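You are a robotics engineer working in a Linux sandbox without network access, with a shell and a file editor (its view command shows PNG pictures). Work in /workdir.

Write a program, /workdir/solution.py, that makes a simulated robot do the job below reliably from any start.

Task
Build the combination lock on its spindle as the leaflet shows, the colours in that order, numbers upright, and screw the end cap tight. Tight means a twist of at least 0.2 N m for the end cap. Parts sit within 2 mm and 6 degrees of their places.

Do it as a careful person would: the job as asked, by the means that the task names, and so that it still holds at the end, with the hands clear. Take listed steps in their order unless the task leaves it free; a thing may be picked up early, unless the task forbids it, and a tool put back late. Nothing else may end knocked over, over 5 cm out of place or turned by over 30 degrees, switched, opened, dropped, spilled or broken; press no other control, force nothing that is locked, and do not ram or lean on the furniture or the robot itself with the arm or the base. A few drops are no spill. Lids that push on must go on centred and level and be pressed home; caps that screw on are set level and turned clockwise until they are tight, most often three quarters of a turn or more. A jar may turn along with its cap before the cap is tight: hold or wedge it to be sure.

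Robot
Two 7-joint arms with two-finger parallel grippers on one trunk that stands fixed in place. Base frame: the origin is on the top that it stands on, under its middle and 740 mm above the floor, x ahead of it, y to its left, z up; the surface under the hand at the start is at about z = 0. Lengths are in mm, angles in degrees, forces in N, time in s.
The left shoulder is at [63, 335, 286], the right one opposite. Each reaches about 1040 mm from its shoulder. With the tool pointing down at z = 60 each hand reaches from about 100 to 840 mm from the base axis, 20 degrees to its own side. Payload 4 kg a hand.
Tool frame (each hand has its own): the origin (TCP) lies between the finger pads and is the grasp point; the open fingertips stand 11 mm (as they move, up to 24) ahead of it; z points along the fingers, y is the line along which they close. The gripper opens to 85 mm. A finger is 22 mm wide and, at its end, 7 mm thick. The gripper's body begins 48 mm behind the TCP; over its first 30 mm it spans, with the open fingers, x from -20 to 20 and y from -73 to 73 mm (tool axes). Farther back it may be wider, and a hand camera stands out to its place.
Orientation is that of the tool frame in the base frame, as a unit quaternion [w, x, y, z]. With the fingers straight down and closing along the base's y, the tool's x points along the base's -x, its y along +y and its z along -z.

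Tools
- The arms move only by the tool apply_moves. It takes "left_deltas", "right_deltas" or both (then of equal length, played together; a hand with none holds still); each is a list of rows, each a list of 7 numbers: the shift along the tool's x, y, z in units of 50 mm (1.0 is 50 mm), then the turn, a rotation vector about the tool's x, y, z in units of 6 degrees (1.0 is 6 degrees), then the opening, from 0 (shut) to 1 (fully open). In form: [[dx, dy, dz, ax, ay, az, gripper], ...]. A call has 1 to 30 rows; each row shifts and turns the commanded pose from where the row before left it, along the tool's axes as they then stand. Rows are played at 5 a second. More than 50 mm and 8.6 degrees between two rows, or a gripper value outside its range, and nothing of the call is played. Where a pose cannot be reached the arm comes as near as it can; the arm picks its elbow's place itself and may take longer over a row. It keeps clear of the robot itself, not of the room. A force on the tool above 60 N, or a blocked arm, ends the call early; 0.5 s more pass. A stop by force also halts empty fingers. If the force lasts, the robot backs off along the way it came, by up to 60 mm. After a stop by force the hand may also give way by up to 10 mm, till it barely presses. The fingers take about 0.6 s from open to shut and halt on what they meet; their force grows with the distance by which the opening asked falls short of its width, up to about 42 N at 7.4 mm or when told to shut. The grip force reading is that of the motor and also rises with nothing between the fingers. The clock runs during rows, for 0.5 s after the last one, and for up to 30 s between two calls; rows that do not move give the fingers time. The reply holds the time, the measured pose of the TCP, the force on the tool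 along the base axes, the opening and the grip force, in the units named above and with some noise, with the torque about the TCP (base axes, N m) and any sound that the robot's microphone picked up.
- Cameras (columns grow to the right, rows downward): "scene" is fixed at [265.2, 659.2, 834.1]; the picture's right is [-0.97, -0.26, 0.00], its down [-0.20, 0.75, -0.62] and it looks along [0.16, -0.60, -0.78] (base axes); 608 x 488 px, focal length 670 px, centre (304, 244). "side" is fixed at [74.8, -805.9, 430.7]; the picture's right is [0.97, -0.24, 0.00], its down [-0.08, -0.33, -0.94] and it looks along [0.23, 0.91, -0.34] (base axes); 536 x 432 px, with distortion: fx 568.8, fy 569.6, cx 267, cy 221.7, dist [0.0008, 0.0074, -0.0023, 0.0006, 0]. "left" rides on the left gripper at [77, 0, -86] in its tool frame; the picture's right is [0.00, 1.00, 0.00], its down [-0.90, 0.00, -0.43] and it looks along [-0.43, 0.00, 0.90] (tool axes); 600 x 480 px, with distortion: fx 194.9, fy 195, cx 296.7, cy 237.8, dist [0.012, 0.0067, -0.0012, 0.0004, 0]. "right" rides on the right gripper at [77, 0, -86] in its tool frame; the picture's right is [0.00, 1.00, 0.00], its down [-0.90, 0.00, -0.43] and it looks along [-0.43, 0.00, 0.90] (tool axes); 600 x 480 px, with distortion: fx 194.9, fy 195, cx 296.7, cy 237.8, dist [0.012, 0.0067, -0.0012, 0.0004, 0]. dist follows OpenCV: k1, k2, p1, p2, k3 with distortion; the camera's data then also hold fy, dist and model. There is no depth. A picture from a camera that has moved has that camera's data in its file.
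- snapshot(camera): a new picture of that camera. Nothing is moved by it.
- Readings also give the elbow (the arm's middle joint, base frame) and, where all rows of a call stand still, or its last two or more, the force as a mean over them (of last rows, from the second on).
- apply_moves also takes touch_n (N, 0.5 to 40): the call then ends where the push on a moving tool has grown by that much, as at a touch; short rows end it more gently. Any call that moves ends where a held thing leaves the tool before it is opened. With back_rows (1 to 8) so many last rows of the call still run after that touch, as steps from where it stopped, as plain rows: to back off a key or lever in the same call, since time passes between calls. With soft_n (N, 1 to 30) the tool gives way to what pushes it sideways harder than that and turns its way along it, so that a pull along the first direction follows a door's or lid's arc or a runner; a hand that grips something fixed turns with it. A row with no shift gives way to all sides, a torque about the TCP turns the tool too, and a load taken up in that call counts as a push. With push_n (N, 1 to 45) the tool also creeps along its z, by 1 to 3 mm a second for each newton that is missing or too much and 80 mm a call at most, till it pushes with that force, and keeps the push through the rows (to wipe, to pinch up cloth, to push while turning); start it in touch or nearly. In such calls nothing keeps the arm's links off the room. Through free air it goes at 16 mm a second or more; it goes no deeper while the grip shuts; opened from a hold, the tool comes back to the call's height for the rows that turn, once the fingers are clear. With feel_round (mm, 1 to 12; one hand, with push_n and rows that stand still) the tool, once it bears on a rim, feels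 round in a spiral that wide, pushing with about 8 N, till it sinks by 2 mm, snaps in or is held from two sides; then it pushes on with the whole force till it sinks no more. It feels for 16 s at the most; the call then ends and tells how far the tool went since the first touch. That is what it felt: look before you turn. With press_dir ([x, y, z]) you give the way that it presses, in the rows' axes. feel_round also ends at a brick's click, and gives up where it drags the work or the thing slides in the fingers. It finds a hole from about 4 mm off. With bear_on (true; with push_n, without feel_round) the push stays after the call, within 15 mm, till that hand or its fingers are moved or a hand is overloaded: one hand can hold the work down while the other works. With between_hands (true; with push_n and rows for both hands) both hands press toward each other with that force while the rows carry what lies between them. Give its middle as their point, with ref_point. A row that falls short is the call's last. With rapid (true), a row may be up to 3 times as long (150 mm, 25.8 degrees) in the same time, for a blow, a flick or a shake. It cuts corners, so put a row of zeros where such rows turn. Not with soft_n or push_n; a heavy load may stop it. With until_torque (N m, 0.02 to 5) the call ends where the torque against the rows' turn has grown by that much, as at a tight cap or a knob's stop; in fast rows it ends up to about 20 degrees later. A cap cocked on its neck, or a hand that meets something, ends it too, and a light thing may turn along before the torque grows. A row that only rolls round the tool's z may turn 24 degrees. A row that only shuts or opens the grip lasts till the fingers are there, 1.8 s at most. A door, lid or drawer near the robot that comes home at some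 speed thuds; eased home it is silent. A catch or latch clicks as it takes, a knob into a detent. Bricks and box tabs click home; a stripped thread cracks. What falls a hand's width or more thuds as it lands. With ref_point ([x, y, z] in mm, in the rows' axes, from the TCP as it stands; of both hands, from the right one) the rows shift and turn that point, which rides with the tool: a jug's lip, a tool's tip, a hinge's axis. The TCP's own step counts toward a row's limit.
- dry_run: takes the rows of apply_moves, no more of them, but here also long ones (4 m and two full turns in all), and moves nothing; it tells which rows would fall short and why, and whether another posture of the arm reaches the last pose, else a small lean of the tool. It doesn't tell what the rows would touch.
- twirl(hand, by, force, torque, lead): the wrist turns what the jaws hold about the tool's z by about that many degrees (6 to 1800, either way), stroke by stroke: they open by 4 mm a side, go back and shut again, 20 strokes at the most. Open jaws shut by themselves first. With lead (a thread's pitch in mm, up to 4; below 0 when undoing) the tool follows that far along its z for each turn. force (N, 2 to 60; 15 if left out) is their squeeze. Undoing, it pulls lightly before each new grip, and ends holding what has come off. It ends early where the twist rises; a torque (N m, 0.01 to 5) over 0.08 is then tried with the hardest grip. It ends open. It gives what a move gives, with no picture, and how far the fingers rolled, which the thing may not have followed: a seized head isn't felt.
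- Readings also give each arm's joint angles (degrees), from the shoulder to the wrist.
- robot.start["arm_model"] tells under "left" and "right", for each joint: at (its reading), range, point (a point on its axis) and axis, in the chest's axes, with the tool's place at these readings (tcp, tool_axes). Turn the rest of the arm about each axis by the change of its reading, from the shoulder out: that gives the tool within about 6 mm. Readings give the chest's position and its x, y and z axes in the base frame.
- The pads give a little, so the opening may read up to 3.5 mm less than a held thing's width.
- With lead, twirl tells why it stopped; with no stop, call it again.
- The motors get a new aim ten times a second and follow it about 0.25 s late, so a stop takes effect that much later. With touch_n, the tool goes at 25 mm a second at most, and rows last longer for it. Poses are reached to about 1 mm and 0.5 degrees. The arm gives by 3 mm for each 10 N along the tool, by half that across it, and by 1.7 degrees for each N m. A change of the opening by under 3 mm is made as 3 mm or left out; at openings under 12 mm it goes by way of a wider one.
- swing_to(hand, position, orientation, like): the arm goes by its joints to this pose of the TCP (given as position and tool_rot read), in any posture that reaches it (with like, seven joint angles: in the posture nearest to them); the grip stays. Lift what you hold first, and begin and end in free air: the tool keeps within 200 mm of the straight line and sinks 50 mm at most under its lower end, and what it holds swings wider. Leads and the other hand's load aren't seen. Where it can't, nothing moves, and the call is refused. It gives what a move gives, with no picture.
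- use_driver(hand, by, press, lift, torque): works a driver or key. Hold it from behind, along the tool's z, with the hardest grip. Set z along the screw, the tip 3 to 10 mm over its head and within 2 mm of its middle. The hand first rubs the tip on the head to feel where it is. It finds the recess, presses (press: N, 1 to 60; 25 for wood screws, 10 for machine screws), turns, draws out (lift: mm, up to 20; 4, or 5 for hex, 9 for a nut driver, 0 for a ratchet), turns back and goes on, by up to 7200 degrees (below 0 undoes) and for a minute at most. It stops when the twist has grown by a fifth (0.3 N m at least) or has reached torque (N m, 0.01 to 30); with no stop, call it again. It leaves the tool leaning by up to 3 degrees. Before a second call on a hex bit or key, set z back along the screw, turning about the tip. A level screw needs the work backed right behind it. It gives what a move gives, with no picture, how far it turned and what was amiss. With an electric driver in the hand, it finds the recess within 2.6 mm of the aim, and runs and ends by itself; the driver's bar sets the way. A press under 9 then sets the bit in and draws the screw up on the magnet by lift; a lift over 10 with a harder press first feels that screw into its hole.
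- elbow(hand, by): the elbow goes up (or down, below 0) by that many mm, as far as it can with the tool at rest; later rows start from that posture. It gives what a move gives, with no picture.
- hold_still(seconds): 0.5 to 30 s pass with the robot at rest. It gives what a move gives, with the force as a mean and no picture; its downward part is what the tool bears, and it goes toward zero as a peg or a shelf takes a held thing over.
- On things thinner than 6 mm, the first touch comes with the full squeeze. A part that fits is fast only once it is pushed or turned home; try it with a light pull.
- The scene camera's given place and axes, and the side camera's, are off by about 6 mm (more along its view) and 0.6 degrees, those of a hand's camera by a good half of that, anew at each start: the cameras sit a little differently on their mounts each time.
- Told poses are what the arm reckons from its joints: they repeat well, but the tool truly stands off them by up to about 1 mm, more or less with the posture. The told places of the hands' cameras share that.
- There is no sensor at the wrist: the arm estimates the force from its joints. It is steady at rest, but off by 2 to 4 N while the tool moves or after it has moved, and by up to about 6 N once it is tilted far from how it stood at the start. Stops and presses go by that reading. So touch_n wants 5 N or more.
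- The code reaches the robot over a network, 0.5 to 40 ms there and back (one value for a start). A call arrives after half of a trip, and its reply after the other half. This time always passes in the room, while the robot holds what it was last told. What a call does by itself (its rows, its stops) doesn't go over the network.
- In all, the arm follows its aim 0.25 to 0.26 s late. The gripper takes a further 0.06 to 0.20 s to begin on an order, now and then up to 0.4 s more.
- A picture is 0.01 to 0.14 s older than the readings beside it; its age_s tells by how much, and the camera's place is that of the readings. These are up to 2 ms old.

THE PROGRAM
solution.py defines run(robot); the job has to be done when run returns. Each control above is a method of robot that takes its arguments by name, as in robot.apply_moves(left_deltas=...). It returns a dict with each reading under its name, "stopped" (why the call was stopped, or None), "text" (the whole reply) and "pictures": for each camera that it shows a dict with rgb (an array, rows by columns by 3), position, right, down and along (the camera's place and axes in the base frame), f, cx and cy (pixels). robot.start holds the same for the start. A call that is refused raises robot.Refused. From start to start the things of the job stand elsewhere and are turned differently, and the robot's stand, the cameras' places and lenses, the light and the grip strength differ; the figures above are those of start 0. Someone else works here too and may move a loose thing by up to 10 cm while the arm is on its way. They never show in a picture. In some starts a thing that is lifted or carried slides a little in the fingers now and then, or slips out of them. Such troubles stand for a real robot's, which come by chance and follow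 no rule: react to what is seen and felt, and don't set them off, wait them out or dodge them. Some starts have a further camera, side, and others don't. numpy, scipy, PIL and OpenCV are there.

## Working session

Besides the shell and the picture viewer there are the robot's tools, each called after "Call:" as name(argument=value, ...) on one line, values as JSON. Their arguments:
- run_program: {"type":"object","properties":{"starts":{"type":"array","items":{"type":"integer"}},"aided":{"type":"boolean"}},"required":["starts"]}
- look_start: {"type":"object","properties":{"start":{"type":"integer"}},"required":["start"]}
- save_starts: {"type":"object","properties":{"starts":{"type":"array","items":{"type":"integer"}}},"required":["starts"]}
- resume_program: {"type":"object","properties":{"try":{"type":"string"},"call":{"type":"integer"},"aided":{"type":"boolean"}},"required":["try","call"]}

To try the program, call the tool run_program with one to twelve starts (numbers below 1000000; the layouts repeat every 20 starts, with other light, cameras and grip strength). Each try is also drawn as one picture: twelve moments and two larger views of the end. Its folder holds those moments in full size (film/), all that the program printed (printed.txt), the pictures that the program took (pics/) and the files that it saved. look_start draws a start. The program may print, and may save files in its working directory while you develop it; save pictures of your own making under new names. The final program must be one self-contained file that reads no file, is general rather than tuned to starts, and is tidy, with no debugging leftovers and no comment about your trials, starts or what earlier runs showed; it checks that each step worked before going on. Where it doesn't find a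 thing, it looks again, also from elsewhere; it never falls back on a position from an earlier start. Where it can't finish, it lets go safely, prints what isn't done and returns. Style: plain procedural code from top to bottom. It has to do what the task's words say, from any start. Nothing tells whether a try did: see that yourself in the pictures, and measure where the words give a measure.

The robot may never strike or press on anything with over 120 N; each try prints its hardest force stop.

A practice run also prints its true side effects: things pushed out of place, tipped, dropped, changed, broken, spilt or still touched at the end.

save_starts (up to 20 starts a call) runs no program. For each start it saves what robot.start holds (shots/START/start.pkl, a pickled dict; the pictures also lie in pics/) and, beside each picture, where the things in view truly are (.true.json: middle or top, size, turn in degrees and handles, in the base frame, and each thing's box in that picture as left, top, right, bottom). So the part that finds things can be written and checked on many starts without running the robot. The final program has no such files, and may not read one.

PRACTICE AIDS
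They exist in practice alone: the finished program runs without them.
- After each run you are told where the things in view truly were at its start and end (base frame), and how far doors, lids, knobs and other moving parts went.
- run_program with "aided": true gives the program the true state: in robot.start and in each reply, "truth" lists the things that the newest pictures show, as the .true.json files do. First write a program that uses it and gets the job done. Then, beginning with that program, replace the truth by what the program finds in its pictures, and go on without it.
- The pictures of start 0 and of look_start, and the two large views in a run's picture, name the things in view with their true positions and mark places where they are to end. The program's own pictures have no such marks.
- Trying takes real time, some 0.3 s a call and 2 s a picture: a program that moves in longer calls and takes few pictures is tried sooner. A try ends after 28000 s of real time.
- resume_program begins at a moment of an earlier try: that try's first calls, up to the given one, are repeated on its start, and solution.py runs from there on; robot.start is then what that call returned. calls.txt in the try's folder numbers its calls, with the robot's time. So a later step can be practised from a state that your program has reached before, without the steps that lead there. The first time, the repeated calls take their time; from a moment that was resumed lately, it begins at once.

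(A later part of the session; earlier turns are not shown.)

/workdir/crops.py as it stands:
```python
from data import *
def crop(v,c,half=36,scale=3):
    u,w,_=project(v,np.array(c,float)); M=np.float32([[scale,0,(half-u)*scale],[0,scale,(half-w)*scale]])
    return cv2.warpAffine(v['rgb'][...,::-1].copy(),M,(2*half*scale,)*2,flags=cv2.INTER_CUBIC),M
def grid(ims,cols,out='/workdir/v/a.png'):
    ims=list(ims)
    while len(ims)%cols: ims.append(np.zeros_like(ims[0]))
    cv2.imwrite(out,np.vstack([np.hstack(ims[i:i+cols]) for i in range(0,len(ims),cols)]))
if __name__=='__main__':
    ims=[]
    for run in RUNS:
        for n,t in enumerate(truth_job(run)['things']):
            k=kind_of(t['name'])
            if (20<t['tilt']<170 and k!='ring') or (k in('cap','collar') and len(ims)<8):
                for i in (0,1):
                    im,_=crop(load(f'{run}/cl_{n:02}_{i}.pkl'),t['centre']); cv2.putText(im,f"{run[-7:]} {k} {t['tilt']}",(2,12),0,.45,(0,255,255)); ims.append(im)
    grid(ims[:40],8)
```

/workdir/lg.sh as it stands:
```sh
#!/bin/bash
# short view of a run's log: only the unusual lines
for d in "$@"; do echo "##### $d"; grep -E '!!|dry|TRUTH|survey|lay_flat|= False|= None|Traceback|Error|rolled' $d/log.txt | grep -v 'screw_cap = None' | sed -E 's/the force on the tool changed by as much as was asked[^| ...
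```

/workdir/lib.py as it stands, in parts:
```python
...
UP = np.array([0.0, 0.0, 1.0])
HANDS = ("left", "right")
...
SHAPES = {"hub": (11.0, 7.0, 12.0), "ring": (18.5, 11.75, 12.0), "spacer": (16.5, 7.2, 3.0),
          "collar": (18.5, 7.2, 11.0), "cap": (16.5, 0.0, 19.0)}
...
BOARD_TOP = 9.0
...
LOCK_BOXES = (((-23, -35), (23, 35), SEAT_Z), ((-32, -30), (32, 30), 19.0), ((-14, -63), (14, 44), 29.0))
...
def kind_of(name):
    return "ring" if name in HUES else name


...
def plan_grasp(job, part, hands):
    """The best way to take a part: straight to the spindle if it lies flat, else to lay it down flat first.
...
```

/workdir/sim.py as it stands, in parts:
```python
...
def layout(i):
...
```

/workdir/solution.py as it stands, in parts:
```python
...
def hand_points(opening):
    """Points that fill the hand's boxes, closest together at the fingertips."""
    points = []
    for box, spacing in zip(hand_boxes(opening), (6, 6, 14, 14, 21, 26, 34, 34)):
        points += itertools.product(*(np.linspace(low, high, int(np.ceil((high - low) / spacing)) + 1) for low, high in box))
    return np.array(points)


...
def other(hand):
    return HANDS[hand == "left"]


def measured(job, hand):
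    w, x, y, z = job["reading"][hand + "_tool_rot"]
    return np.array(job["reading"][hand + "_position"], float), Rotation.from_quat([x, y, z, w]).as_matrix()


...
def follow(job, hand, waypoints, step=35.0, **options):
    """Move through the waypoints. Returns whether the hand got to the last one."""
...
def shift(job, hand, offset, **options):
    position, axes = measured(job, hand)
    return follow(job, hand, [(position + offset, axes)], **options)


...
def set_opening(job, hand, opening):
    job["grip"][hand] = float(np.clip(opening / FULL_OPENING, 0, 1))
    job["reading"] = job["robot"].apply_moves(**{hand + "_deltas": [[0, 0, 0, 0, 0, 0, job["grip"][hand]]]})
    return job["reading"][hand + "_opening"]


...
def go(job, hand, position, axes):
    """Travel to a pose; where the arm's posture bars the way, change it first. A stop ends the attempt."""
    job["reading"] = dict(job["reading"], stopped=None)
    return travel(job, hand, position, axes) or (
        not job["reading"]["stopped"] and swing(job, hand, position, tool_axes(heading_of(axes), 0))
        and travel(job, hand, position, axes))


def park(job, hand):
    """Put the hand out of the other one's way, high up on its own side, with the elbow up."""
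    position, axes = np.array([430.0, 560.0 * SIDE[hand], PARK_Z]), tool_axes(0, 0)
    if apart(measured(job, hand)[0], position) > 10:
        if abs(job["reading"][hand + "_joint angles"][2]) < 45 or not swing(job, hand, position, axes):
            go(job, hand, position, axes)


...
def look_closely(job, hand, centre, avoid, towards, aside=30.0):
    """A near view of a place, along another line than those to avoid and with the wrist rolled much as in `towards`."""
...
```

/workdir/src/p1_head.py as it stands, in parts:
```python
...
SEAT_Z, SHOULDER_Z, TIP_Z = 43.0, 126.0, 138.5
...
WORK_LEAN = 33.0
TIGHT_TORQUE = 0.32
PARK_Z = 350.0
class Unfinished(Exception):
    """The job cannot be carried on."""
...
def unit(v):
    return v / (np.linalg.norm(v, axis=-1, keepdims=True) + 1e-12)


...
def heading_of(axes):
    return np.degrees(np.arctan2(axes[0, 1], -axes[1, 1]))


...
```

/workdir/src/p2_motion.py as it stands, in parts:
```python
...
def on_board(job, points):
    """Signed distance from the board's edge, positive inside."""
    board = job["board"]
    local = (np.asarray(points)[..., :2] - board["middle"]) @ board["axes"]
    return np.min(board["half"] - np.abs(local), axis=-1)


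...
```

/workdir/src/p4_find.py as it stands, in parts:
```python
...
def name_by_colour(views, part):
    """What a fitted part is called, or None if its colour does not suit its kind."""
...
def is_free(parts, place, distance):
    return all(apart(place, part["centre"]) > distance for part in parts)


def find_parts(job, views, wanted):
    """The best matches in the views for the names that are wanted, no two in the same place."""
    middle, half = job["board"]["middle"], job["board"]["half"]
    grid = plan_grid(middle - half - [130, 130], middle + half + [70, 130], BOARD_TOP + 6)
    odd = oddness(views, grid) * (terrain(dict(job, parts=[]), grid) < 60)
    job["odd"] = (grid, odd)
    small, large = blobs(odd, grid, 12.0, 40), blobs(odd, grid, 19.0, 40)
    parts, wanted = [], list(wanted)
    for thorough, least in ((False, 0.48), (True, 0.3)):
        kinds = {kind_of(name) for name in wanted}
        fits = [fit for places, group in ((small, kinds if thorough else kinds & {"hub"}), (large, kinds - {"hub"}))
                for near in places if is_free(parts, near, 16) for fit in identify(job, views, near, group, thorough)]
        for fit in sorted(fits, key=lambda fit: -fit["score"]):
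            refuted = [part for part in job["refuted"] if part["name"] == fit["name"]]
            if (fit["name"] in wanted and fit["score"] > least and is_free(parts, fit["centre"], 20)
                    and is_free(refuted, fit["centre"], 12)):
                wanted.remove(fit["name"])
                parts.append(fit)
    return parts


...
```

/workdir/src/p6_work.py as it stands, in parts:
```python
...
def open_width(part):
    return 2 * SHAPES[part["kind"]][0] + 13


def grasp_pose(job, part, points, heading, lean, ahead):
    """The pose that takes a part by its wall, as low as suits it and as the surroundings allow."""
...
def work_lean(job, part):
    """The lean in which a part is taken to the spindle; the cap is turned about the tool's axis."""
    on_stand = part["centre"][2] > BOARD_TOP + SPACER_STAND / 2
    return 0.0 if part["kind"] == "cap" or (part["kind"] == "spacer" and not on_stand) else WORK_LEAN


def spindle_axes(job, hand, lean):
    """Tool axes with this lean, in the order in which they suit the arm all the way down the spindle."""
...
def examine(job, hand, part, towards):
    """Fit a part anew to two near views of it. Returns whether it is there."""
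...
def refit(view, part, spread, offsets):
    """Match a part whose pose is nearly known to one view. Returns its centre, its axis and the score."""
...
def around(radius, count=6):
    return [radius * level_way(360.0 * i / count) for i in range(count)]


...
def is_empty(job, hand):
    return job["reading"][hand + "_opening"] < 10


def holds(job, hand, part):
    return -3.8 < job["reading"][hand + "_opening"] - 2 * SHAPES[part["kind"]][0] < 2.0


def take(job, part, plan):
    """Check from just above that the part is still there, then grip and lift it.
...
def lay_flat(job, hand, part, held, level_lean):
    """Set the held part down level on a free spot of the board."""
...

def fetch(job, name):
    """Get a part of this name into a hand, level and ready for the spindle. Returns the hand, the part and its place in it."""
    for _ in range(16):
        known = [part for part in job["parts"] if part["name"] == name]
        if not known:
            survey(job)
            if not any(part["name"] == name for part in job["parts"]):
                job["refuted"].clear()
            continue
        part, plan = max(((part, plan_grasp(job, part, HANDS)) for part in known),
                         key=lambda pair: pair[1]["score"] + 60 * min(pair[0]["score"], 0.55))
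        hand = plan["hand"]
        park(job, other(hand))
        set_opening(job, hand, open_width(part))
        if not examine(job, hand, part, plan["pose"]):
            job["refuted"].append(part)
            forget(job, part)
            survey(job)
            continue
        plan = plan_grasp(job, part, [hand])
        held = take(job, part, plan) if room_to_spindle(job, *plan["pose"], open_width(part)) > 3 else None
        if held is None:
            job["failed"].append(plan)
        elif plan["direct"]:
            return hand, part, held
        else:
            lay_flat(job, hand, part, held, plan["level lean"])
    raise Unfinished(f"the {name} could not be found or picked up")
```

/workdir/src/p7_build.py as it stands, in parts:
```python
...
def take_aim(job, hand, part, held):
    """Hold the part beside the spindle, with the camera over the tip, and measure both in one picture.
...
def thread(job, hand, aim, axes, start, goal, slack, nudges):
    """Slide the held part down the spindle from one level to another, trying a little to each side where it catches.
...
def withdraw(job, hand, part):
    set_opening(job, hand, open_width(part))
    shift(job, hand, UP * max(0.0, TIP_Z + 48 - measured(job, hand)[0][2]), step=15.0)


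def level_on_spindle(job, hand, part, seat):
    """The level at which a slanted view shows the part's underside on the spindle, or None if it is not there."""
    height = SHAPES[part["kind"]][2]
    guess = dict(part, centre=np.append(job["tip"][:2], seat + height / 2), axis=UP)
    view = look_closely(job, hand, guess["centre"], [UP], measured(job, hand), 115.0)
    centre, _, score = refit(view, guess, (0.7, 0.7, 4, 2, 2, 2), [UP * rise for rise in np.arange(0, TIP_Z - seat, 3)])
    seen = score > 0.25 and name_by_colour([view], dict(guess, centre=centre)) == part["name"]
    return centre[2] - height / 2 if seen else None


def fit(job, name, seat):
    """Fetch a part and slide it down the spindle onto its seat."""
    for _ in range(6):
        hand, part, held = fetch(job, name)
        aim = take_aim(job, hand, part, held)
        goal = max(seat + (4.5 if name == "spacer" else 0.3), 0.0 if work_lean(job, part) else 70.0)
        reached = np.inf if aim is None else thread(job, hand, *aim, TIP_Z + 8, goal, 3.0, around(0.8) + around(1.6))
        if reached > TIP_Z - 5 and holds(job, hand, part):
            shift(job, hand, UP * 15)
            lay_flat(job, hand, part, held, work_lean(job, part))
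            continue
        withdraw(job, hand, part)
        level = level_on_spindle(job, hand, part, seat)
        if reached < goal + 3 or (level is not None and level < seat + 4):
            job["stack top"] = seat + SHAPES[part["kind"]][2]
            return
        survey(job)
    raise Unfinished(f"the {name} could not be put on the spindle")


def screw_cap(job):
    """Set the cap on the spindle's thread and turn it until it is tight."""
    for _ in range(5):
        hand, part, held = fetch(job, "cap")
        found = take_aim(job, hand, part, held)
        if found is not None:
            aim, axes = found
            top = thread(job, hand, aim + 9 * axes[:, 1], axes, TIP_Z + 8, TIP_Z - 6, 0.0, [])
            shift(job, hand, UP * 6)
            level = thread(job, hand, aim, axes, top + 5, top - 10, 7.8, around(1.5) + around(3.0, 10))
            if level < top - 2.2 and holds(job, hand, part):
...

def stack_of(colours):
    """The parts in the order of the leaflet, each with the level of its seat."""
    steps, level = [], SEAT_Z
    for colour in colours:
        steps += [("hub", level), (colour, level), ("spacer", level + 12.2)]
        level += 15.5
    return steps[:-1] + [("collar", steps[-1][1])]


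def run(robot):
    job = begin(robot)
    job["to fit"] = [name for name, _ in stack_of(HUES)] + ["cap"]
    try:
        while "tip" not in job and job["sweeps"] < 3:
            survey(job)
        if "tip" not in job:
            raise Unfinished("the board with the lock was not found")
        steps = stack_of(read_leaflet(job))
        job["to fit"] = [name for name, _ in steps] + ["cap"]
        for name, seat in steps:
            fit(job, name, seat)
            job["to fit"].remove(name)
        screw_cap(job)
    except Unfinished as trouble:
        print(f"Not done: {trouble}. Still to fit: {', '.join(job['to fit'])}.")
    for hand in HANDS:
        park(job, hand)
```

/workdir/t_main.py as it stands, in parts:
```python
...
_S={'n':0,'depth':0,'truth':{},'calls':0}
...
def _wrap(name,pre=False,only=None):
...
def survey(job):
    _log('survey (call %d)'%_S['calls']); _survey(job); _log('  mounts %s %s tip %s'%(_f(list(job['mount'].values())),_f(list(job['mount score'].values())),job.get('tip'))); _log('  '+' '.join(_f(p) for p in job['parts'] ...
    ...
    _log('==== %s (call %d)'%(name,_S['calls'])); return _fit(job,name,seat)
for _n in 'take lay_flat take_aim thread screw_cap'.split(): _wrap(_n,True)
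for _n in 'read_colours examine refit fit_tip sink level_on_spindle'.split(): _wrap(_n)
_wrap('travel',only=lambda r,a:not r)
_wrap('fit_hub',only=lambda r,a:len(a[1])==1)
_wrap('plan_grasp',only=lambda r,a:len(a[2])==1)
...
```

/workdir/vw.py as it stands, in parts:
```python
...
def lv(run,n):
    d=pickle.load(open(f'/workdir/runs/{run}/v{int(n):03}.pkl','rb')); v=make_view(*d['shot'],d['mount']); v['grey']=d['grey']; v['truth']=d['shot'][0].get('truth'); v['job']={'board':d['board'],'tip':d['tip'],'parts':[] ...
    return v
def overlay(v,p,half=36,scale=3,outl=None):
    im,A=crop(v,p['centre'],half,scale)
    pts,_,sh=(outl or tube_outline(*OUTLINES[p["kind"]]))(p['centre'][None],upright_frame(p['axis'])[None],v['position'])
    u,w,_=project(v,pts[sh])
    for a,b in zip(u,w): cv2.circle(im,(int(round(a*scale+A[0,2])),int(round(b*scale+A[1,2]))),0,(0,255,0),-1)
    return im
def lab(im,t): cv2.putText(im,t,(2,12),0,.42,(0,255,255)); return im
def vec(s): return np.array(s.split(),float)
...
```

```bash
cd /workdir; python3 sim.py 5 10 18 | head -3; cat > an25.py <<'E'
from sim import *
np.set_printoptions(precision=0,suppress=True)
lay=int(sys.argv[1]); job=layout(lay); job['stack top']=float(sys.argv[2]); tip=job['tip']; print(tip)
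for kind in ('hub','ring'):
    r,_,h=SHAPES[kind]
    print(kind); ys=np.arange(-90,91,15); print('     ',' '.join('%4d'%y for y in ys))
    for dx in np.arange(-90,76,15):
        row=[]
        for dy in ys:
            c=tip+[dx,dy,0]; 
            d=min(np.linalg.norm(np.maximum(np.maximum(np.array(lo)+2-[dx,dy],[dx,dy]-np.array(hi)+2),0)) for lo,hi,_ in LOCK_BOXES)
            if d<r: row.append('   #'); continue
            e=on_board(job,c); ax=UP; c[2]=BOARD_TOP+h/2
            if e<0:
                if e<-r-2: c[2]=h/2
                else:
                    t=np.radians(42 if kind=='hub' else 20); ax=np.array([-np.sin(t),0,np.cos(t)]); c[2]=11.5
            p={'kind':kind,'name':kind,'centre':c,'axis':ax,'score':.8}; job['parts']=[p]
            pl=plan_grasp(job,p,HANDS); row.append('   .' if pl is None else '%4d'%pl['score'])
        print('%4d '%dx,' '.join(row),flush=True)
E
python3 an25.py 5 90 > /tmp/a5.txt & python3 an25.py 6 90 > /tmp/a6.txt; wait; cat /tmp/a5.txt /tmp/a6.txt
```

```text
layout 5 [235. -31. 138.]
layout 10 [235. -31. 138.]
layout 18 [235.  70. 138.]
[235. -31. 138.]
hub
       -90  -75  -60  -45  -30  -15    0   15   30   45   60   75   90
 -90    49   51   52   51   29   34   40   37   40   39   49   53   54
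 -75    48   50   51   51   41   47   42   43   48   43   49   54   54
 -60    46   50   43   49   41   46   51   47   46   47   51   50   54
 -45    48   49   42   48   44   29    .   18   35   43   51   50   53
 -30    48   41   38    .    #    #    #    #    #   35   50   46   53
 -15    42   36    #    #    #    #    #    #    #    #   40   47   53
   0    35   36    #    #    #    #    #    #    #    #   38   49   52
  15    47   35    #    #    #    #    #    #    #    #   35   52   52
  30    47   45   38    .    #    #    #    #    #   38   53   52   51
  45    45   46   48   49   49   50   51   53   54   54   52   52   51
  60    46   47   49   50   51   53   54   54   54   53   52   51   50
  75    48   49   50   51   53   54   54   54   53   52   51   54   53
ring
       -90  -75  -60  -45  -30  -15    0   15   30   45   60   75   90
 -90    40   40   39   40   39   42   39   41   42   42   42   42   42
 -75    48   50   45   51   41   47   42   43   48   43   44   51   54
 -60    46   50   43   49   41   46   51   47   48   41   51   50   54
 -45    48   37   42   48    #    #    #    #    #   43   51   46   53
 -30    48   37    #    #    #    #    #    #    #    #   50   45   53
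 -15    35    #    #    #    #    #    #    #    #    #    #   41   53
   0    35    #    #    #    #    #    #    #    #    #    #   40   52
  15    36    #    #    #    #    #    #    #    #    #    #   47   51
  30    43   45    #    #    #    #    #    #    #    #   53   51   51
  45    45   46   47   49    #    #    #    #    #   54   51   51   50
  60    46   47   49   50   51   53   54   54   54   53   52   51   50
  75    47   49   50   51   53   54   54   54   53   52   51   54   53
[ 285. -130.  138.]
hub
       -90  -75  -60  -45  -30  -15    0   15   30   45   60   75   90
 -90    40   42   43   34   30   34   40   47   37   41   52   54   54
 -75    40   41   42   41   32   33   39   45   50   51   52   53   54
 -60    40   41   42   35   32   28   38   45   42   51   52   53   54
 -45    39   40   34   29   26   37   38   44   45   45   48   52   53
 -30    39   32   29    .    #    #    #    #    #   35   48   52   53
 -15    40   35    #    #    #    #    #    #    #    #   48   51   52
   0    28   26    #    #    #    #    #    #    #    #   38   51   53
  15    38   30    #    #    #    #    #    #    #    #   49   50   54
  30    40   43   38    .    #    #    #    #    #   38   48   54   54
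  45    43   44   45   46   41   43   43   44   45   47   49   54   54
  60    45   46   46   47   48   49   50   50   51   54   54   54   54
  75    47   48   48   49   50   51   52   53   54   54   54   54   53
ring
       -90  -75  -60  -45  -30  -15    0   15   30   45   60   75   90
 -90    39   39   35   31   32   34   35   36   37   38   40   42   42
 -75    40   41   42   34   32   33   39   45   37   51   52   53   54
 -60    40   41   42   35   32   28   38   45   41   43   52   53   54
 -45    39   37   29   29    #    #    #    #    #   45   46   52   53
 -30    39   33    #    #    #    #    #    #    #    #   47   52   53
 -15    40    #    #    #    #    #    #    #    #    #    #   51   52
   0    28    #    #    #    #    #    #    #    #    #    #   51   52
  15    34    #    #    #    #    #    #    #    #    #    #   50   51
  30    40   42    #    #    #    #    #    #    #    #   48   54   54
  45    43   44   45   44    #    #    #    #    #   46   48   54   54
  60    45   45   46   47   48   49   48   50   51   52   54   54   54
  75    47   47   48   49   50   51   52   53   54   54   54   54   53
```

```bash
cd /workdir; for r in 21 22 31 28; do echo "== $r"; grep -E 'level_on_spindle|< thread' runs/013_start$r/log.txt | sed -E 's/.*< thread = (.*)/T\1/; s/.*level_on_spindle +(.).*<([a-z]+) .*> ([0-9.]+) = (.*)/\1 \2 seat \3 seen \4;/' | tr '\n' ' '; echo; done; W=200 ./lg.sh runs/013_start{21,22,31} | grep -v 'touch |'
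```

```text
== 21
T43.64 r hub seat 43.00 seen 43.23; T43.23 l blue seat 43.00 seen 43.34; T60.44 l spacer seat 55.20 seen 55.02; T59.73 r hub seat 58.50 seen 59.77; T59.02 r yellow seat 58.50 seen 59.06; T75.38 l spacer seat 70.70 seen 70.97; T73.74 l hub seat 74.00 seen 74.59; T74.49 r red seat 74.00 seen 73.69; T90.63 l spacer seat 86.20 seen 85.90; T90.13 r hub seat 89.50 seen 91.20; T91.34 l green seat 89.50 seen 89.72; T106.12 l spacer seat 101.70 seen 101.61; T105.30 r hub seat 105.00 seen 105.89; T105.73 l orange seat 105.00 seen 104.36; T117.97 r collar seat 117.20 seen 118.19; T139.01 T135.43 r cap seat 128.20 seen 130.66; 
== 22
T44.23 l hub seat 43.00 seen 43.78; T41.67 r blue seat 43.00 seen None; T59.59 l spacer seat 55.20 seen 55.15; T57.88 r hub seat 58.50 seen None; T57.96 r yellow seat 58.50 seen 57.78; T77.50 l spacer seat 70.70 seen 70.40; T75.38 l hub seat 74.00 seen 74.15; T75.11 r red seat 74.00 seen 73.36; T89.83 r spacer seat 86.20 seen 83.38; T89.29 r hub seat 89.50 seen 88.55; T90.19 l green seat 89.50 seen 90.02; T106.43 l spacer seat 101.70 seen 101.96; T106.00 l hub seat 105.00 seen 107.17; T105.10 r orange seat 105.00 seen 104.80; T116.13 r collar seat 117.20 seen 117.20; T139.08 T135.00 l cap seat 128.20 seen 129.70; 
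== 31
T45.67 r hub seat 43.00 seen 41.91; T44.00 r blue seat 43.00 seen 43.10; T60.35 l spacer seat 55.20 seen 55.01; T58.56 l hub seat 58.50 seen 60.37; T60.41 l yellow seat 58.50 seen 57.83; T75.27 l spacer seat 70.70 seen 70.56; T74.44 l hub seat 74.00 seen 73.66; T75.05 l red seat 74.00 seen 73.38; T92.12 l spacer seat 86.20 seen 85.76; T89.49 l hub seat 89.50 seen 89.13; T90.93 r green seat 89.50 seen 89.97; r spacer seat 101.70 seen None; T106.28 l spacer seat 101.70 seen 101.82; T105.78 r hub seat 105.00 seen 104.47; T105.19 l orange seat 105.00 seen 104.35; T116.64 l collar seat 117.20 seen 117.24; T138.10 T133.87 r cap seat 128.20 seen 128.62; 
== 28
T42.76 l hub seat 43.00 seen 42.34; T44.54 r blue seat 43.00 seen 44.79; T59.89 l spacer seat 55.20 seen 55.85; T60.34 r hub seat 58.50 seen 60.03; T58.71 l yellow seat 58.50 seen None; T76.88 r spacer seat 70.70 seen 71.18; 
##### runs/013_start21
   0.0 survey (call 0)
  11.0 !! call 2 swing_to left:  | [429.9 559.6 350.1] F [-1.1, 1.2, -1.3] open 85.3 
 159.0 dry: left hand would fall short: row 9 (row 9: joint 6 at its end (1 is at the shoulder); short by 17.0 mm and 4.0 degrees; no clear posture reaches the last pose from here; it does with the to
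 159.0 travel  left [ 295.43 -265.92   71.57] h-180/l5 = False
 308.6 dry: right hand would fall short: row 1 (row 1: joint 4, 7 at its end (1 is at the shoulder); short by 10.0 mm and 0.0 degrees; another posture of the arm reaches the last pose)
 308.6 travel  right [ 182.32 -235.73   64.74] h-80/l20 = False
 314.0 !! call 233 swing_to right:  | [ 181.6 -235.9  349.5] F [-0.5, 0.2, 0.7] open 49.7 
 321.6 dry: right hand would fall short: row 3 (row 3: the arm would meet the robot's body; short by 5.0 mm and 3.0 degrees; another posture of the arm reaches the last pose)
 321.6 travel  right [ 201.29 -268.59   64.74] h140/l20 = False
 335.3 !! call 240 swing_to right:  | [ 200.9 -268.5  349.9] F [-0.5, -1.0, 1.6] open 49.7 
 335.3 dry: right hand would fall short: row 5 (row 5: joint 4 at its end (1 is at the shoulder); short by 9.0 mm and 0.0 degrees; another posture of the arm reaches the last pose)
 335.3 travel  right [ 201.29 -268.59   64.74] h140/l20 = False
 356.8 > lay_flat  right <yellow [ 158.2 -269.9   14. ] tilt 34 s 0.78> [ 7.6   0.   21.28] -73.13
 365.2 < lay_flat = None
 373.9 TRUTH new yellow number ring [351.0, -102.0, 15.0] tilt 0
 375.4 examine  right <yellow [ 343.4 -108.4   15. ] tilt 0 s 0.78> ([ 346.77 -111.83   38.28], h135/l33) = False
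 375.4 survey (call 278)
 405.5 survey (call 311)
 466.8 survey (call 342)
 812.6 dry: right hand would fall short: row 9 (row 9: joint 6 at its end (1 is at the shoulder); short by 11.0 mm and 2.0 degrees; no clear posture reaches the last pose from here; it does with the t
 812.6 travel  right [295.32 266.02  71.73] h160/l5 = False
 816.7 dry: right hand would fall short: row 1, 2, 3, 4 (row 1: joint 4, 6 at its end (1 is at the shoulder); short by 9.0 mm and 1.0 degrees; another posture of the arm reaches the last pose)
 816.7 travel  right [315.85 322.4   71.73] h160/l5 = False
1220.0   !! call 910 twirl right:  | [236.4  19.9 156.8] F [-0.3, -0.1, 2.5] open 48.9 
1220.0   {'stopped': None, 'time_s': 1220.0, 'fingers rolled': 1030.0, 'strokes': 6}[0.02, -0.05, 0.06]
1244.8   !! call 911 twirl right: the twist at the wrist rose to the torque asked for | [234.2  19.7 156.9] F [-1.5, -0.7, 1.1] open 48.9 
1244.8   {'stopped': 'the twist at the wrist rose to the torque asked for', 'time_s': 1244.8, 'fingers rolled': 69.0, 'strokes': 3}[0.24, -0.25, 0.12]
##### runs/013_start22
   0.0 survey (call 0)
   7.4 !! call 2 swing_to left:  | [429.8 559.6 349.8] F [1.4, -0.5, 0.2] open 85.1 
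  85.0 examine  left <hub [310.3  61.1  15. ] tilt 0 s 0.62> ([306.47  57.29  39.29], h45/l33) = False
  85.0 survey (call 57)
 241.8 > lay_flat  right <blue [ 277.5 -379.    15.1] tilt 0 s 0.64> [-4.3  -0.   22.84] 16.00
 249.9 < lay_flat = None
 252.4 TRUTH new blue number ring [419.0, -352.0, 15.0] tilt 0
 252.4 TRUTH new reset collar [401.0, -215.0, 15.0] tilt 0
 287.1 level_on_spindle  right <blue [ 418.4 -351.3   15.1] tilt 0 s 0.64> 43.00 = None
 404.6 level_on_spindle  right <hub [217.3 189.1  15. ] tilt 0 s 0.79> 58.50 = None
 520.8 > lay_flat  left <hub [204.3 -62.9  11.7] tilt 45 s 0.57> [-2.16  0.   21.78] 37.00
 530.9 < lay_flat = None
 535.2 TRUTH new code hub [323.0, -2.0, 15.0] tilt 0
 564.9 dry: left hand would fall short: row 1 (row 1: joint 6 at its end (1 is at the shoulder); short by 32.0 mm and 0.0 degrees; another posture of the arm reaches the last pose)
 564.9 travel  left [430. 560. 350.] h0/l0 = False
 573.1 !! call 461 swing_to left:  | [429.8 560.3 350.5] F [0.6, 0.6, -0.6] open 34.8 
 685.0 > lay_flat  left <hub [485.3 160.1  10.5] tilt 90 s 0.85> [ 0.96  0.   21.55] 66.00
 698.5 < lay_flat = None
 719.2 TRUTH new code hub [349.0, -11.0, 15.0] tilt 180
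 760.5 dry: left hand would fall short: row 9 (row 9: joint 6 at its end (1 is at the shoulder); short by 17.0 mm and 6.0 degrees; no clear posture reaches the last pose from here; it does with the to
 760.5 travel  left [ 278.99 -199.7    42.93] h-180/l50 = False
 763.9 !! call 630 swing_to left:  | [ 279.1 -200.5  349.5] F [1.0, 0.1, -0.5] open 49.9 
 763.9 dry: left hand would fall short: row 9 (row 9: joint 6 at its end (1 is at the shoulder); short by 1.0 mm and 21.0 degrees; no clear posture reaches the last pose from here; it does with the to
 763.9 travel  left [ 278.99 -199.7    42.93] h-180/l50 = False
 829.8 survey (call 694)
 861.9 survey (call 726)
1020.4 > lay_flat  right <orange [ 197.3 -286.6   11. ] tilt 19 s 0.59> [ 2.65 -0.   20.55] -50.75
1028.3 < lay_flat = None
1040.1 TRUTH new orange number ring [360.0, -132.0, 15.0] tilt 0
1194.4   !! call 936 twirl left:  | [285. -79. 158.] F [-0.1, 0.4, 1.1] open 49.9 
1194.4   {'stopped': None, 'time_s': 1194.4, 'fingers rolled': 880.0, 'strokes': 6}[-0.03, -0.1, 0.11]
1231.9   !! call 937 twirl left: the twist at the wrist rose to the torque asked for | [285.3 -80.2 157.2] F [-1.4, 1.0, -0.2] open 49.9 
1231.9   {'stopped': 'the twist at the wrist rose to the torque asked for', 'time_s': 1231.9, 'fingers rolled': 219.0, 'strokes': 4}[-0.1, -0.19, 0.02]
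##### runs/013_start31
   0.0 survey (call 0)
  11.0 !! call 2 swing_to left:  | [429.8 560.5 349.5] F [-1.0, -1.7, -0.2] open 85.1 
 176.5 > lay_flat  right <blue [ 198.9 -232.1   11.5] tilt 18 s 0.67> [ 2.65 -0.   20.55] -50.35
 184.4 < lay_flat = None
 194.4 TRUTH new blue number ring [368.0, -144.0, 15.0] tilt 0
 506.7 > lay_flat  left <red [202.8 119.2  11.8] tilt 22 s 0.65> [ 8.27  0.   17.1 ] -46.28
 515.5 < lay_flat = None
 523.6 TRUTH new red number ring [347.0, 107.0, 15.0] tilt 0
 687.6   !! call 558 right: the held thing left the tool; the commanded pose is now the meas | [396.9   1.5 187. ] F [0.2, -1.5, 1.4] open 0.0 
 687.6   travel  right [308.1  -50.6  171.05] h140/l33 = False
 687.6 < take_aim = None
 692.8 level_on_spindle  right <spacer [394.6   5.5  18.2] tilt 0 s 0.82> 101.70 = None
 692.8 survey (call 565)
 818.0 > lay_flat  right <hub [196.2  53.9  10.5] tilt 90 s 0.84> [ 9.43  0.   17.52] 58.00
 830.6 < lay_flat = None
 833.0 TRUTH new code hub [391.0, -37.0, 15.0] tilt 180
1060.1   !! call 819 twirl right:  | [285.1 -29.  160.8] F [1.7, 0.1, 0.1] open 50.5 
1060.1   {'stopped': None, 'time_s': 1060.1, 'fingers rolled': 990.0, 'strokes': 6}[0.15, 0.26, -0.06]
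1085.9   !! call 820 twirl right: the twist at the wrist rose to the torque asked for | [286.2 -28.4 160.5] F [1.8, -0.3, 0.3] open 50.5 
1085.9   {'stopped': 'the twist at the wrist rose to the torque asked for', 'time_s': 1085.9, 'fingers rolled': 100.0, 'strokes': 3}[0.18, 0.25, -0.11]
```

```bash
cd /workdir; cat > an26.py <<'E'
from vw import *
ims=[]
for run in sys.argv[1:]:
    L=open(f'runs/{run}/log.txt').read().split('\n')
    for i,l in enumerate(L):
        if 'level_on_spindle' in l:
            m=re.search(r'refit view(\d+) <(\w+) \[(.*?)\].* = \(\[(.*?)\], \[.*?\], (.*?)\)',L[i-1])
            if not m: continue
            v=lv(run,m[1]); p={'kind':kind_of(m[2]),'centre':vec(m[4]),'axis':UP}
            ims.append(lab(overlay(v,p,45,2),f"{m[1]} {m[2]} {vec(m[4])[2]-vec(m[3])[2]:.1f} s{m[5]}"))
grid(ims,8)
E
python3 an26.py 013_start28 013_start21 013_start22 013_start31
```

```text
(no output)
```

View /workdir/v/a.png

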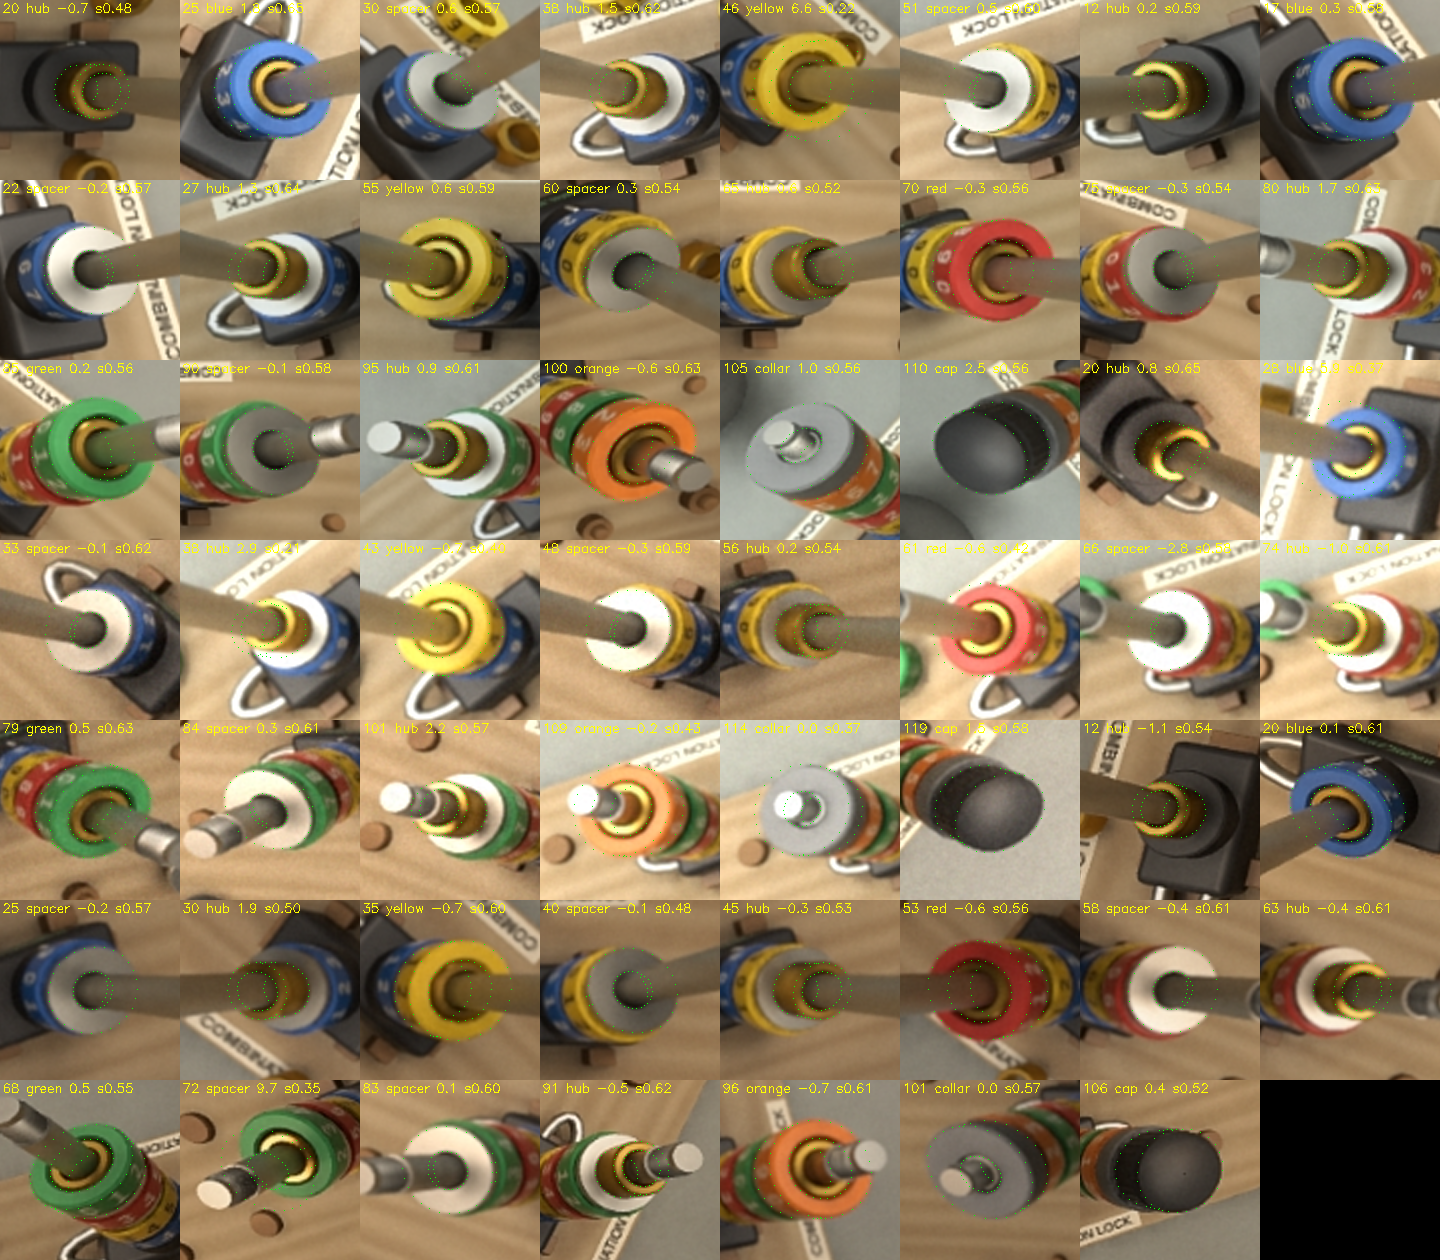

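```bash
cd /workdir; grep -B3 -A3 'left the tool' runs/012_start1/log.txt runs/013_start31/log.txt runs/012_start{2,8,9}/log.txt | cut -d/ -f2- | cut -c1-220; cat runs/012_start1/printed.txt | tail -5; sed -n '/screw_cap/,$p' runs/013_start21/log.txt | cut -c1-200 | head -60
```

```text
012_start1/log.txt-  99.4 plan_grasp  <hub [178.4  76.1  15.6] tilt 0 s 0.72> (right) = <plan right [178.4  76.1  37.8] h0/l0 direct False ll 0 s 40>
012_start1/log.txt-  99.4 > take  <hub [178.4  76.1  15.6] tilt 0 s 0.72> <plan right [178.4  76.1  37.8] h0/l0 direct False ll 0 s 40>
012_start1/log.txt- 110.5   refit view10 <hub [178.4  76.1  15.6] tilt 0 s 0.72> (3, 3, 0.30, 1, 1, 1) .. = ([179.03  75.98  15.63], [-0. -0.  1.], 0.77)
012_start1/log.txt: 115.5   !! call 85 apply_moves right: stopped in row 4 (right hand): the held thing left the tool; the commanded pose is now the meas | [179.3  77.1  68.5] F [0.6, 1.7, -0.7] open 0.0 
012_start1/log.txt- 118.0 < take = None
012_start1/log.txt- 118.0 plan_grasp  <hub [277.   92.9  15.5] tilt 0 s 0.74> (left, right) = <plan left [281.7  95.6  39.8] h-150/l33 direct True ll 33 s 48>
012_start1/log.txt- 142.8 identify  (view11, view12) [276.96  92.86  15.47] (hub) True = (<hub [277.3  93.6  15.1] tilt 0 s 0.69>)
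--
012_start1/log.txt- 847.9 < take = [-8.65  0.   23.34]
012_start1/log.txt- 847.9 over_spindle  right 33.00 ([223.8 351.6  61.5], h120/l33) = (11.43, h130/l33)
012_start1/log.txt- 847.9 > take_aim  right <hub [220.4 355.4   6.4] tilt 0 s 0.70> [-8.65  0.   23.34] h130/l33
012_start1/log.txt: 849.3   !! call 714 apply_moves right: stopped in row 4 (right hand): the held thing left the tool; the commanded pose is now the meas | [224.1 351.  170.4] F [0.2, 1.8, 0.4] open 0.0 
012_start1/log.txt- 850.5   go  right [249.89   0.49 180.79] h130/l33 = False
012_start1/log.txt- 850.5 < take_aim = None
012_start1/log.txt- 850.5 survey (call 715)
--
012_start1/log.txt-1122.9 < take = [-8.93  0.   22.56]
012_start1/log.txt-1122.9 over_spindle  right 33.00 ([370.9 -48.6  68.5], h105/l33) = (11.93, h170/l33)
012_start1/log.txt-1122.9 > take_aim  right <collar [369.3 -44.6  14.6] tilt 0 s 0.72> [-8.93  0.   22.56] h170/l33
012_start1/log.txt:1124.4   !! call 968 apply_moves right: stopped in row 5 (right hand): the held thing left the tool; the commanded pose is now the meas | [363.6 -43.1 182.7] F [-0.6, 1.0, -0.8] open 0.0 
012_start1/log.txt-1124.4   go  right [265.57  14.37 179.78] h170/l33 = False
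012_start1/log.txt-1124.4 < take_aim = None
012_start1/log.txt-1124.4 survey (call 968)
--
013_start31/log.txt- 681.1   refit view71 <spacer [394.6   5.5  18.2] tilt 0 s 0.82> (3, 3, 0.30, 1, 1, 1) .. = ([394.46   5.84  18.19], [-0.  0.  1.], 0.81)
013_start31/log.txt- 686.2 < take = [-6.2   0.   18.69]
013_start31/log.txt- 686.2 > take_aim  right <spacer [394.6   5.5  18.2] tilt 0 s 0.82> [-6.2   0.   18.69]
013_start31/log.txt: 687.6   !! call 558 apply_moves right: stopped in row 4 (right hand): the held thing left the tool; the commanded pose is now the meas | [396.9   1.5 187. ] F [0.2, -1.5, 1.4] open 0.0 
013_start31/log.txt- 687.6   travel  right [308.1  -50.6  171.05] h140/l33 = False
013_start31/log.txt- 687.6 < take_aim = None
013_start31/log.txt- 692.8 refit view72 <spacer [284.8 -31.  103.2] tilt 0 s 0.82> (0.70, 0.70, 4, 2, 2, 2) .. = ([284.67 -31.03 112.93], [-0.  0.  1.], 0.35)
sim 1269.0 cpu 71 pics 125 calls 1078
1125.6 > screw_cap 
1132.4   identify  (view106, view107) [ 397.76 -129.63   19.25] (cap) True = (<cap [ 397.6 -128.    18.8] tilt 0 s 0.65>)
1132.4   examine  right <cap [ 397.6 -128.    18.8] tilt 0 s 0.65> ([ 397.76 -129.63   37.07], h165/l0) = True
1132.4   plan_grasp  <cap [ 397.6 -128.    18.8] tilt 0 s 0.65> (right) = <plan right [ 397.6 -128.    36.6] h165/l0 direct True ll 0 s 56>
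1132.4   > take  <cap [ 397.6 -128.    18.8] tilt 0 s 0.65> <plan right [ 397.6 -128.    36.6] h165/l0 direct True ll 0 s 56>
1134.0     refit view108 <cap [ 397.6 -128.    18.8] tilt 0 s 0.65> (3, 3, 0.30, 1, 1, 1) .. = ([ 397.79 -127.85   18.8 ], [-0. -0.  1.], 0.57)
1138.8   < take = [ 0.    0.   17.82]
1138.8   > take_aim  right <cap [ 397.6 -128.    18.8] tilt 0 s 0.65> [ 0.    0.   17.82]
1141.8     refit view109 <cap [300.5  45.5 159.5] tilt 0 s 0.65> (2, 2, 0.50, 1, 1, 1) .. = ([300.45  45.64 159.43], [-0. -0.  1.], 0.58)
1141.8     fit_tip  view109 = ([236.19  20.68 138.5 ], 0.44)
1141.8   < take_aim = ([235.44  20.23 165.07], h-160/l0)
1141.8   > thread  right [232.36  28.69 165.09] h-160/l0 146.50 132.50 0.00 ()
1146.8     !! call 902 apply_moves right: stopped in row 5 (right hand): the force on the tool changed by as much as was asked; the comma | [233.1  28.8 165.6] F [-0.8, 0.7, 2.7] open 32.7 
1147.9     !! call 903 apply_moves right: stopped in row 3 (right hand): the force on the tool changed by as much as was asked; the comma | [233.2  28.9 165.6] F [-0.7, 0.3, 2.7] open 32.7 
1147.9     sink  right [232.36  28.69 165.09] h-160/l0 132.50 = 139.01
1147.9   < thread = 139.01
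1148.6   > thread  right [235.44  20.23 165.07] h-160/l0 144.01 129.01 7.80 ..
1152.5     !! call 908 apply_moves right: stopped in row 6 (right hand): the force on the tool changed by as much as was asked; the comma | [235.4  19.4 161.7] F [-1.5, 0.4, 3.2] open 32.7 
1153.6     !! call 909 apply_moves right: stopped in row 3 (right hand): the force on the tool changed by as much as was asked; the comma | [235.7  20.5 162. ] F [-1.5, -0.3, 3.3] open 32.7 
1153.6     sink  right [235.44  20.23 165.07] h-160/l0 129.01 = 135.43
1153.6   < thread = 135.43
1220.0   !! call 910 twirl right:  | [236.4  19.9 156.8] F [-0.3, -0.1, 2.5] open 48.9 
1220.0   {'stopped': None, 'time_s': 1220.0, 'fingers rolled': 1030.0, 'strokes': 6}[0.02, -0.05, 0.06]
1244.8   !! call 911 twirl right: the twist at the wrist rose to the torque asked for | [234.2  19.7 156.9] F [-1.5, -0.7, 1.1] open 48.9 
1244.8   {'stopped': 'the twist at the wrist rose to the torque asked for', 'time_s': 1244.8, 'fingers rolled': 69.0, 'strokes': 3}[0.24, -0.25, 0.12]
1248.8   refit view110 <cap [236.2  20.7 137.7] tilt 0 s 0.65> (0.70, 0.70, 4, 2, 2, 2) .. = ([236.16  20.4  140.16], [-0.03  0.01  1.  ], 0.56)
1248.8   level_on_spindle  right <cap [ 397.6 -128.    18.8] tilt 0 s 0.65> 128.20 = 130.66
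1248.8 < screw_cap = None
```

```bash
cd /workdir; python3 - <<'E'
def sub(f,a,b,n=1):
    s=open(f).read(); assert s.count(a)>=1,(f,a); open(f,'w').write(s.replace(a,b) if n==0 else s.replace(a,b,n))
def block(f,a,b,new):
    s=open(f).read(); i=s.index(a); j=s.index(b,i) if b else len(s); open(f,'w').write(s[:i]+new+s[j:])
sub('src/p4_find.py','is_free(refuted, fit["centre"], 12)','is_free(refuted, fit["centre"], 6)')
block('src/p6_work.py','def fetch',None,'''def fetch(job, name):
    """Get a part of this name into a hand, level and ready for the spindle.

    Returns the hand, the part and its centre in the tool's axes."""
    for _ in range(18):
        choices = [(part, plan_grasp(job, part, HANDS)) for part in job["parts"] if part["name"] == name]
        choices = [(part, plan) for part, plan in choices if plan]
        if not choices:
            survey(job)
            if not any(part["name"] == name for part in job["parts"]):
                job["refuted"].clear()
            continue
        part, plan = max(choices, key=lambda choice: choice[1]["score"] + 60 * min(choice[0]["score"], 0.55))
        hand = plan["hand"]
        park(job, other(hand))
        set_opening(job, hand, open_width(part))
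        if not examine(job, hand, part, plan["pose"]):
            job["refuted"].append(part)
            survey(job)
            continue
        best = plan_grasp(job, part, [hand])
        held = take(job, part, best) if best and best["score"] > min(plan["score"] - 15, 10) else None
        if held is None:
            job["failed"].append(best or plan)
        elif best["direct"]:
            return hand, part, held
        else:
            lay_flat(job, hand, part, held, best["level lean"])
    raise Unfinished(f"the {name} could not be found or picked up")


''')
block('src/p7_build.py','def level_on_spindle','def stack_of','''def level_on_spindle(job, hand, part, seat):
    """The level at which slanted views show the part's underside on the spindle, or None if it is not there."""
    height = SHAPES[part["kind"]][2]
    guess = dict(part, centre=np.append(job["tip"][:2], seat + height / 2), axis=UP)
    sights = [UP]
    for _ in range(3):
        view = look_closely(job, hand, guess["centre"], sights, measured(job, hand), 115.0)
        sights.append(view["position"] - guess["centre"])
        across = unit(np.cross(UP, sights[-1]))
        offsets = [UP * rise + across * aside for rise in np.arange(0, TIP_Z - seat, 3) for aside in (-3, 0, 3)]
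        centre, _, score = refit(view, guess, (0.7, 0.7, 4, 2, 2, 2), offsets)
        if score > 0.33 and name_by_colour([view], dict(guess, centre=centre)) == part["name"]:
            return centre[2] - height / 2
    return None


def draw_off(job, hand, part):
    """Lift the held part off the spindle."""
    shift(job, hand, UP * max(15.0, TIP_Z + 48 - measured(job, hand)[0][2]), step=4.0)
    return holds(job, hand, part)


def grip_on_spindle(job, hand, part, level):
    """Take hold again of a part that hangs on the spindle above its seat. Returns its centre in the tool's axes."""
    hanging = dict(part, centre=np.append(job["tip"][:2], level + SHAPES[part["kind"]][2] / 2), axis=UP)
    heading = heading_of(spindle_axes(job, hand, WORK_LEAN)[0])
    position, axes = grasp_pose(job, hanging, hand_points(open_width(part)), heading, WORK_LEAN, 0.0)
    if go(job, hand, position + UP * (TIP_Z + 15 - level), axes):
        if follow(job, hand, [(position, axes)], step=3.0, touch_n=8):
            set_opening(job, hand, 0.0)
    return (hanging["centre"] - position) @ axes


def fit(job, name, seat):
    """Fetch a part and slide it down the spindle onto its seat."""
    for _ in range(7):
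        hand, part, held = fetch(job, name)
        lean = work_lean(job, part)
        aim = take_aim(job, hand, part, held)
        if aim is not None:
            goal = max(seat + (4.5 if name == "spacer" else 0.3), 0.0 if lean else 70.0)
            nudges = around(0.8) + around(1.6) + around(2.4, 10)
            short = thread(job, hand, *aim, TIP_Z + 8, goal, 3.0, nudges) - goal
            if short < 6 or not holds(job, hand, part):
                felt_seat = short < 3 and holds(job, hand, part)
                withdraw(job, hand, part)
                level = level_on_spindle(job, hand, part, seat)
                if felt_seat if level is None else level < seat + 5:
                    job["stack top"] = seat + SHAPES[part["kind"]][2]
                    return
                if level is not None:
                    held, lean = grip_on_spindle(job, hand, part, level), WORK_LEAN
        put_back(job, hand, part, held, lean)
    raise Unfinished(f"the {name} could not be put on the spindle")


def put_back(job, hand, part, held, lean):
    """After a failed attempt, lift the part off the spindle and lay it on the board, or look for it if it is lost."""
    if holds(job, hand, part):
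        shift(job, hand, UP * max(15.0, TIP_Z + 48 - measured(job, hand)[0][2]), step=4.0)
    if holds(job, hand, part):
        lay_flat(job, hand, part, held, lean)
    else:
        withdraw(job, hand, part)
        survey(job)


def twirl(job, hand, way, **options):
    """Turn the cap one way until the wrist stops. Returns how far the fingers rolled."""
    rolled = 0.0
    for _ in range(4):
        job["reading"] = job["robot"].twirl(hand=hand, by=1800 * way, force=15, lead=THREAD_PITCH * way, **options)
        rolled += abs(job["reading"].get("fingers rolled", 0.0))
        if job["reading"]["stopped"]:
            break
    return rolled


def screw_cap(job):
    """Set the cap on the spindle's thread and turn it until it is tight."""
    for _ in range(5):
        hand, part, held = fetch(job, "cap")
        found = take_aim(job, hand, part, held)
        if found is not None:
            aim, axes = found
            top = thread(job, hand, aim + 9 * axes[:, 1], axes, TIP_Z + 8, TIP_Z - 6, 0.0, [])
            shift(job, hand, UP * 6)
            level = thread(job, hand, aim, axes, top + 5, top - 10, 7.8, around(1.5) + around(3.0, 10))
            if level < top - 2.2 and holds(job, hand, part):
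                rolled = twirl(job, hand, 1, torque=TIGHT_TORQUE)
                if "torque asked" in (job["reading"]["stopped"] or "") and rolled > 600:
                    withdraw(job, hand, part)
                    if level_on_spindle(job, hand, part, job["stack top"]) is not None:
                        return
                else:
                    twirl(job, hand, -1)
                    set_opening(job, hand, 0.0)
        put_back(job, hand, part, held, 0.0)
    raise Unfinished("the cap could not be screwed tight")


''')
block('src/p7_build.py','def draw_off','def grip_on_spindle','')
sub('src/p1_head.py','TIGHT_TORQUE = 0.32','THREAD_PITCH, TIGHT_TORQUE = 1.5, 0.32')
block('src/p7_build.py','    except Unfinished as trouble',None,'''    except (Unfinished, robot.Refused) as trouble:
        print(f"Not done: {trouble}. Still to fit: {', '.join(job['to fit'])}.")
    for hand in HANDS:
        let_go(job, hand)
        park(job, hand)
''')
sub('src/p7_build.py','def run(robot)','''def let_go(job, hand):
    """Set down whatever the hand still holds."""
    if job["grip"][hand] == 0 and not is_empty(job, hand):
        shift(job, hand, UP * (BOARD_TOP + 24 - measured(job, hand)[0][2]), step=4.0, touch_n=6)
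        set_opening(job, hand, job["reading"][hand + "_opening"] + 13)
        shift(job, hand, UP * 100, step=15.0)


def run(robot)''')
sub('t_main.py',"'take lay_flat take_aim thread screw_cap'","'take lay_flat take_aim thread screw_cap put_back grip_on_spindle'")
sub('t_main.py',"_wrap('fit_hub',only=lambda r,a:len(a[1])==1)","_wrap('fit_hub',only=lambda r,a:len(a[1])==1 and _S['depth']>0)")
E
python3 build.py t_main.py; python3 -c "import ast;ast.parse(open('solution.py').read())"
```

```text
(no output)
```

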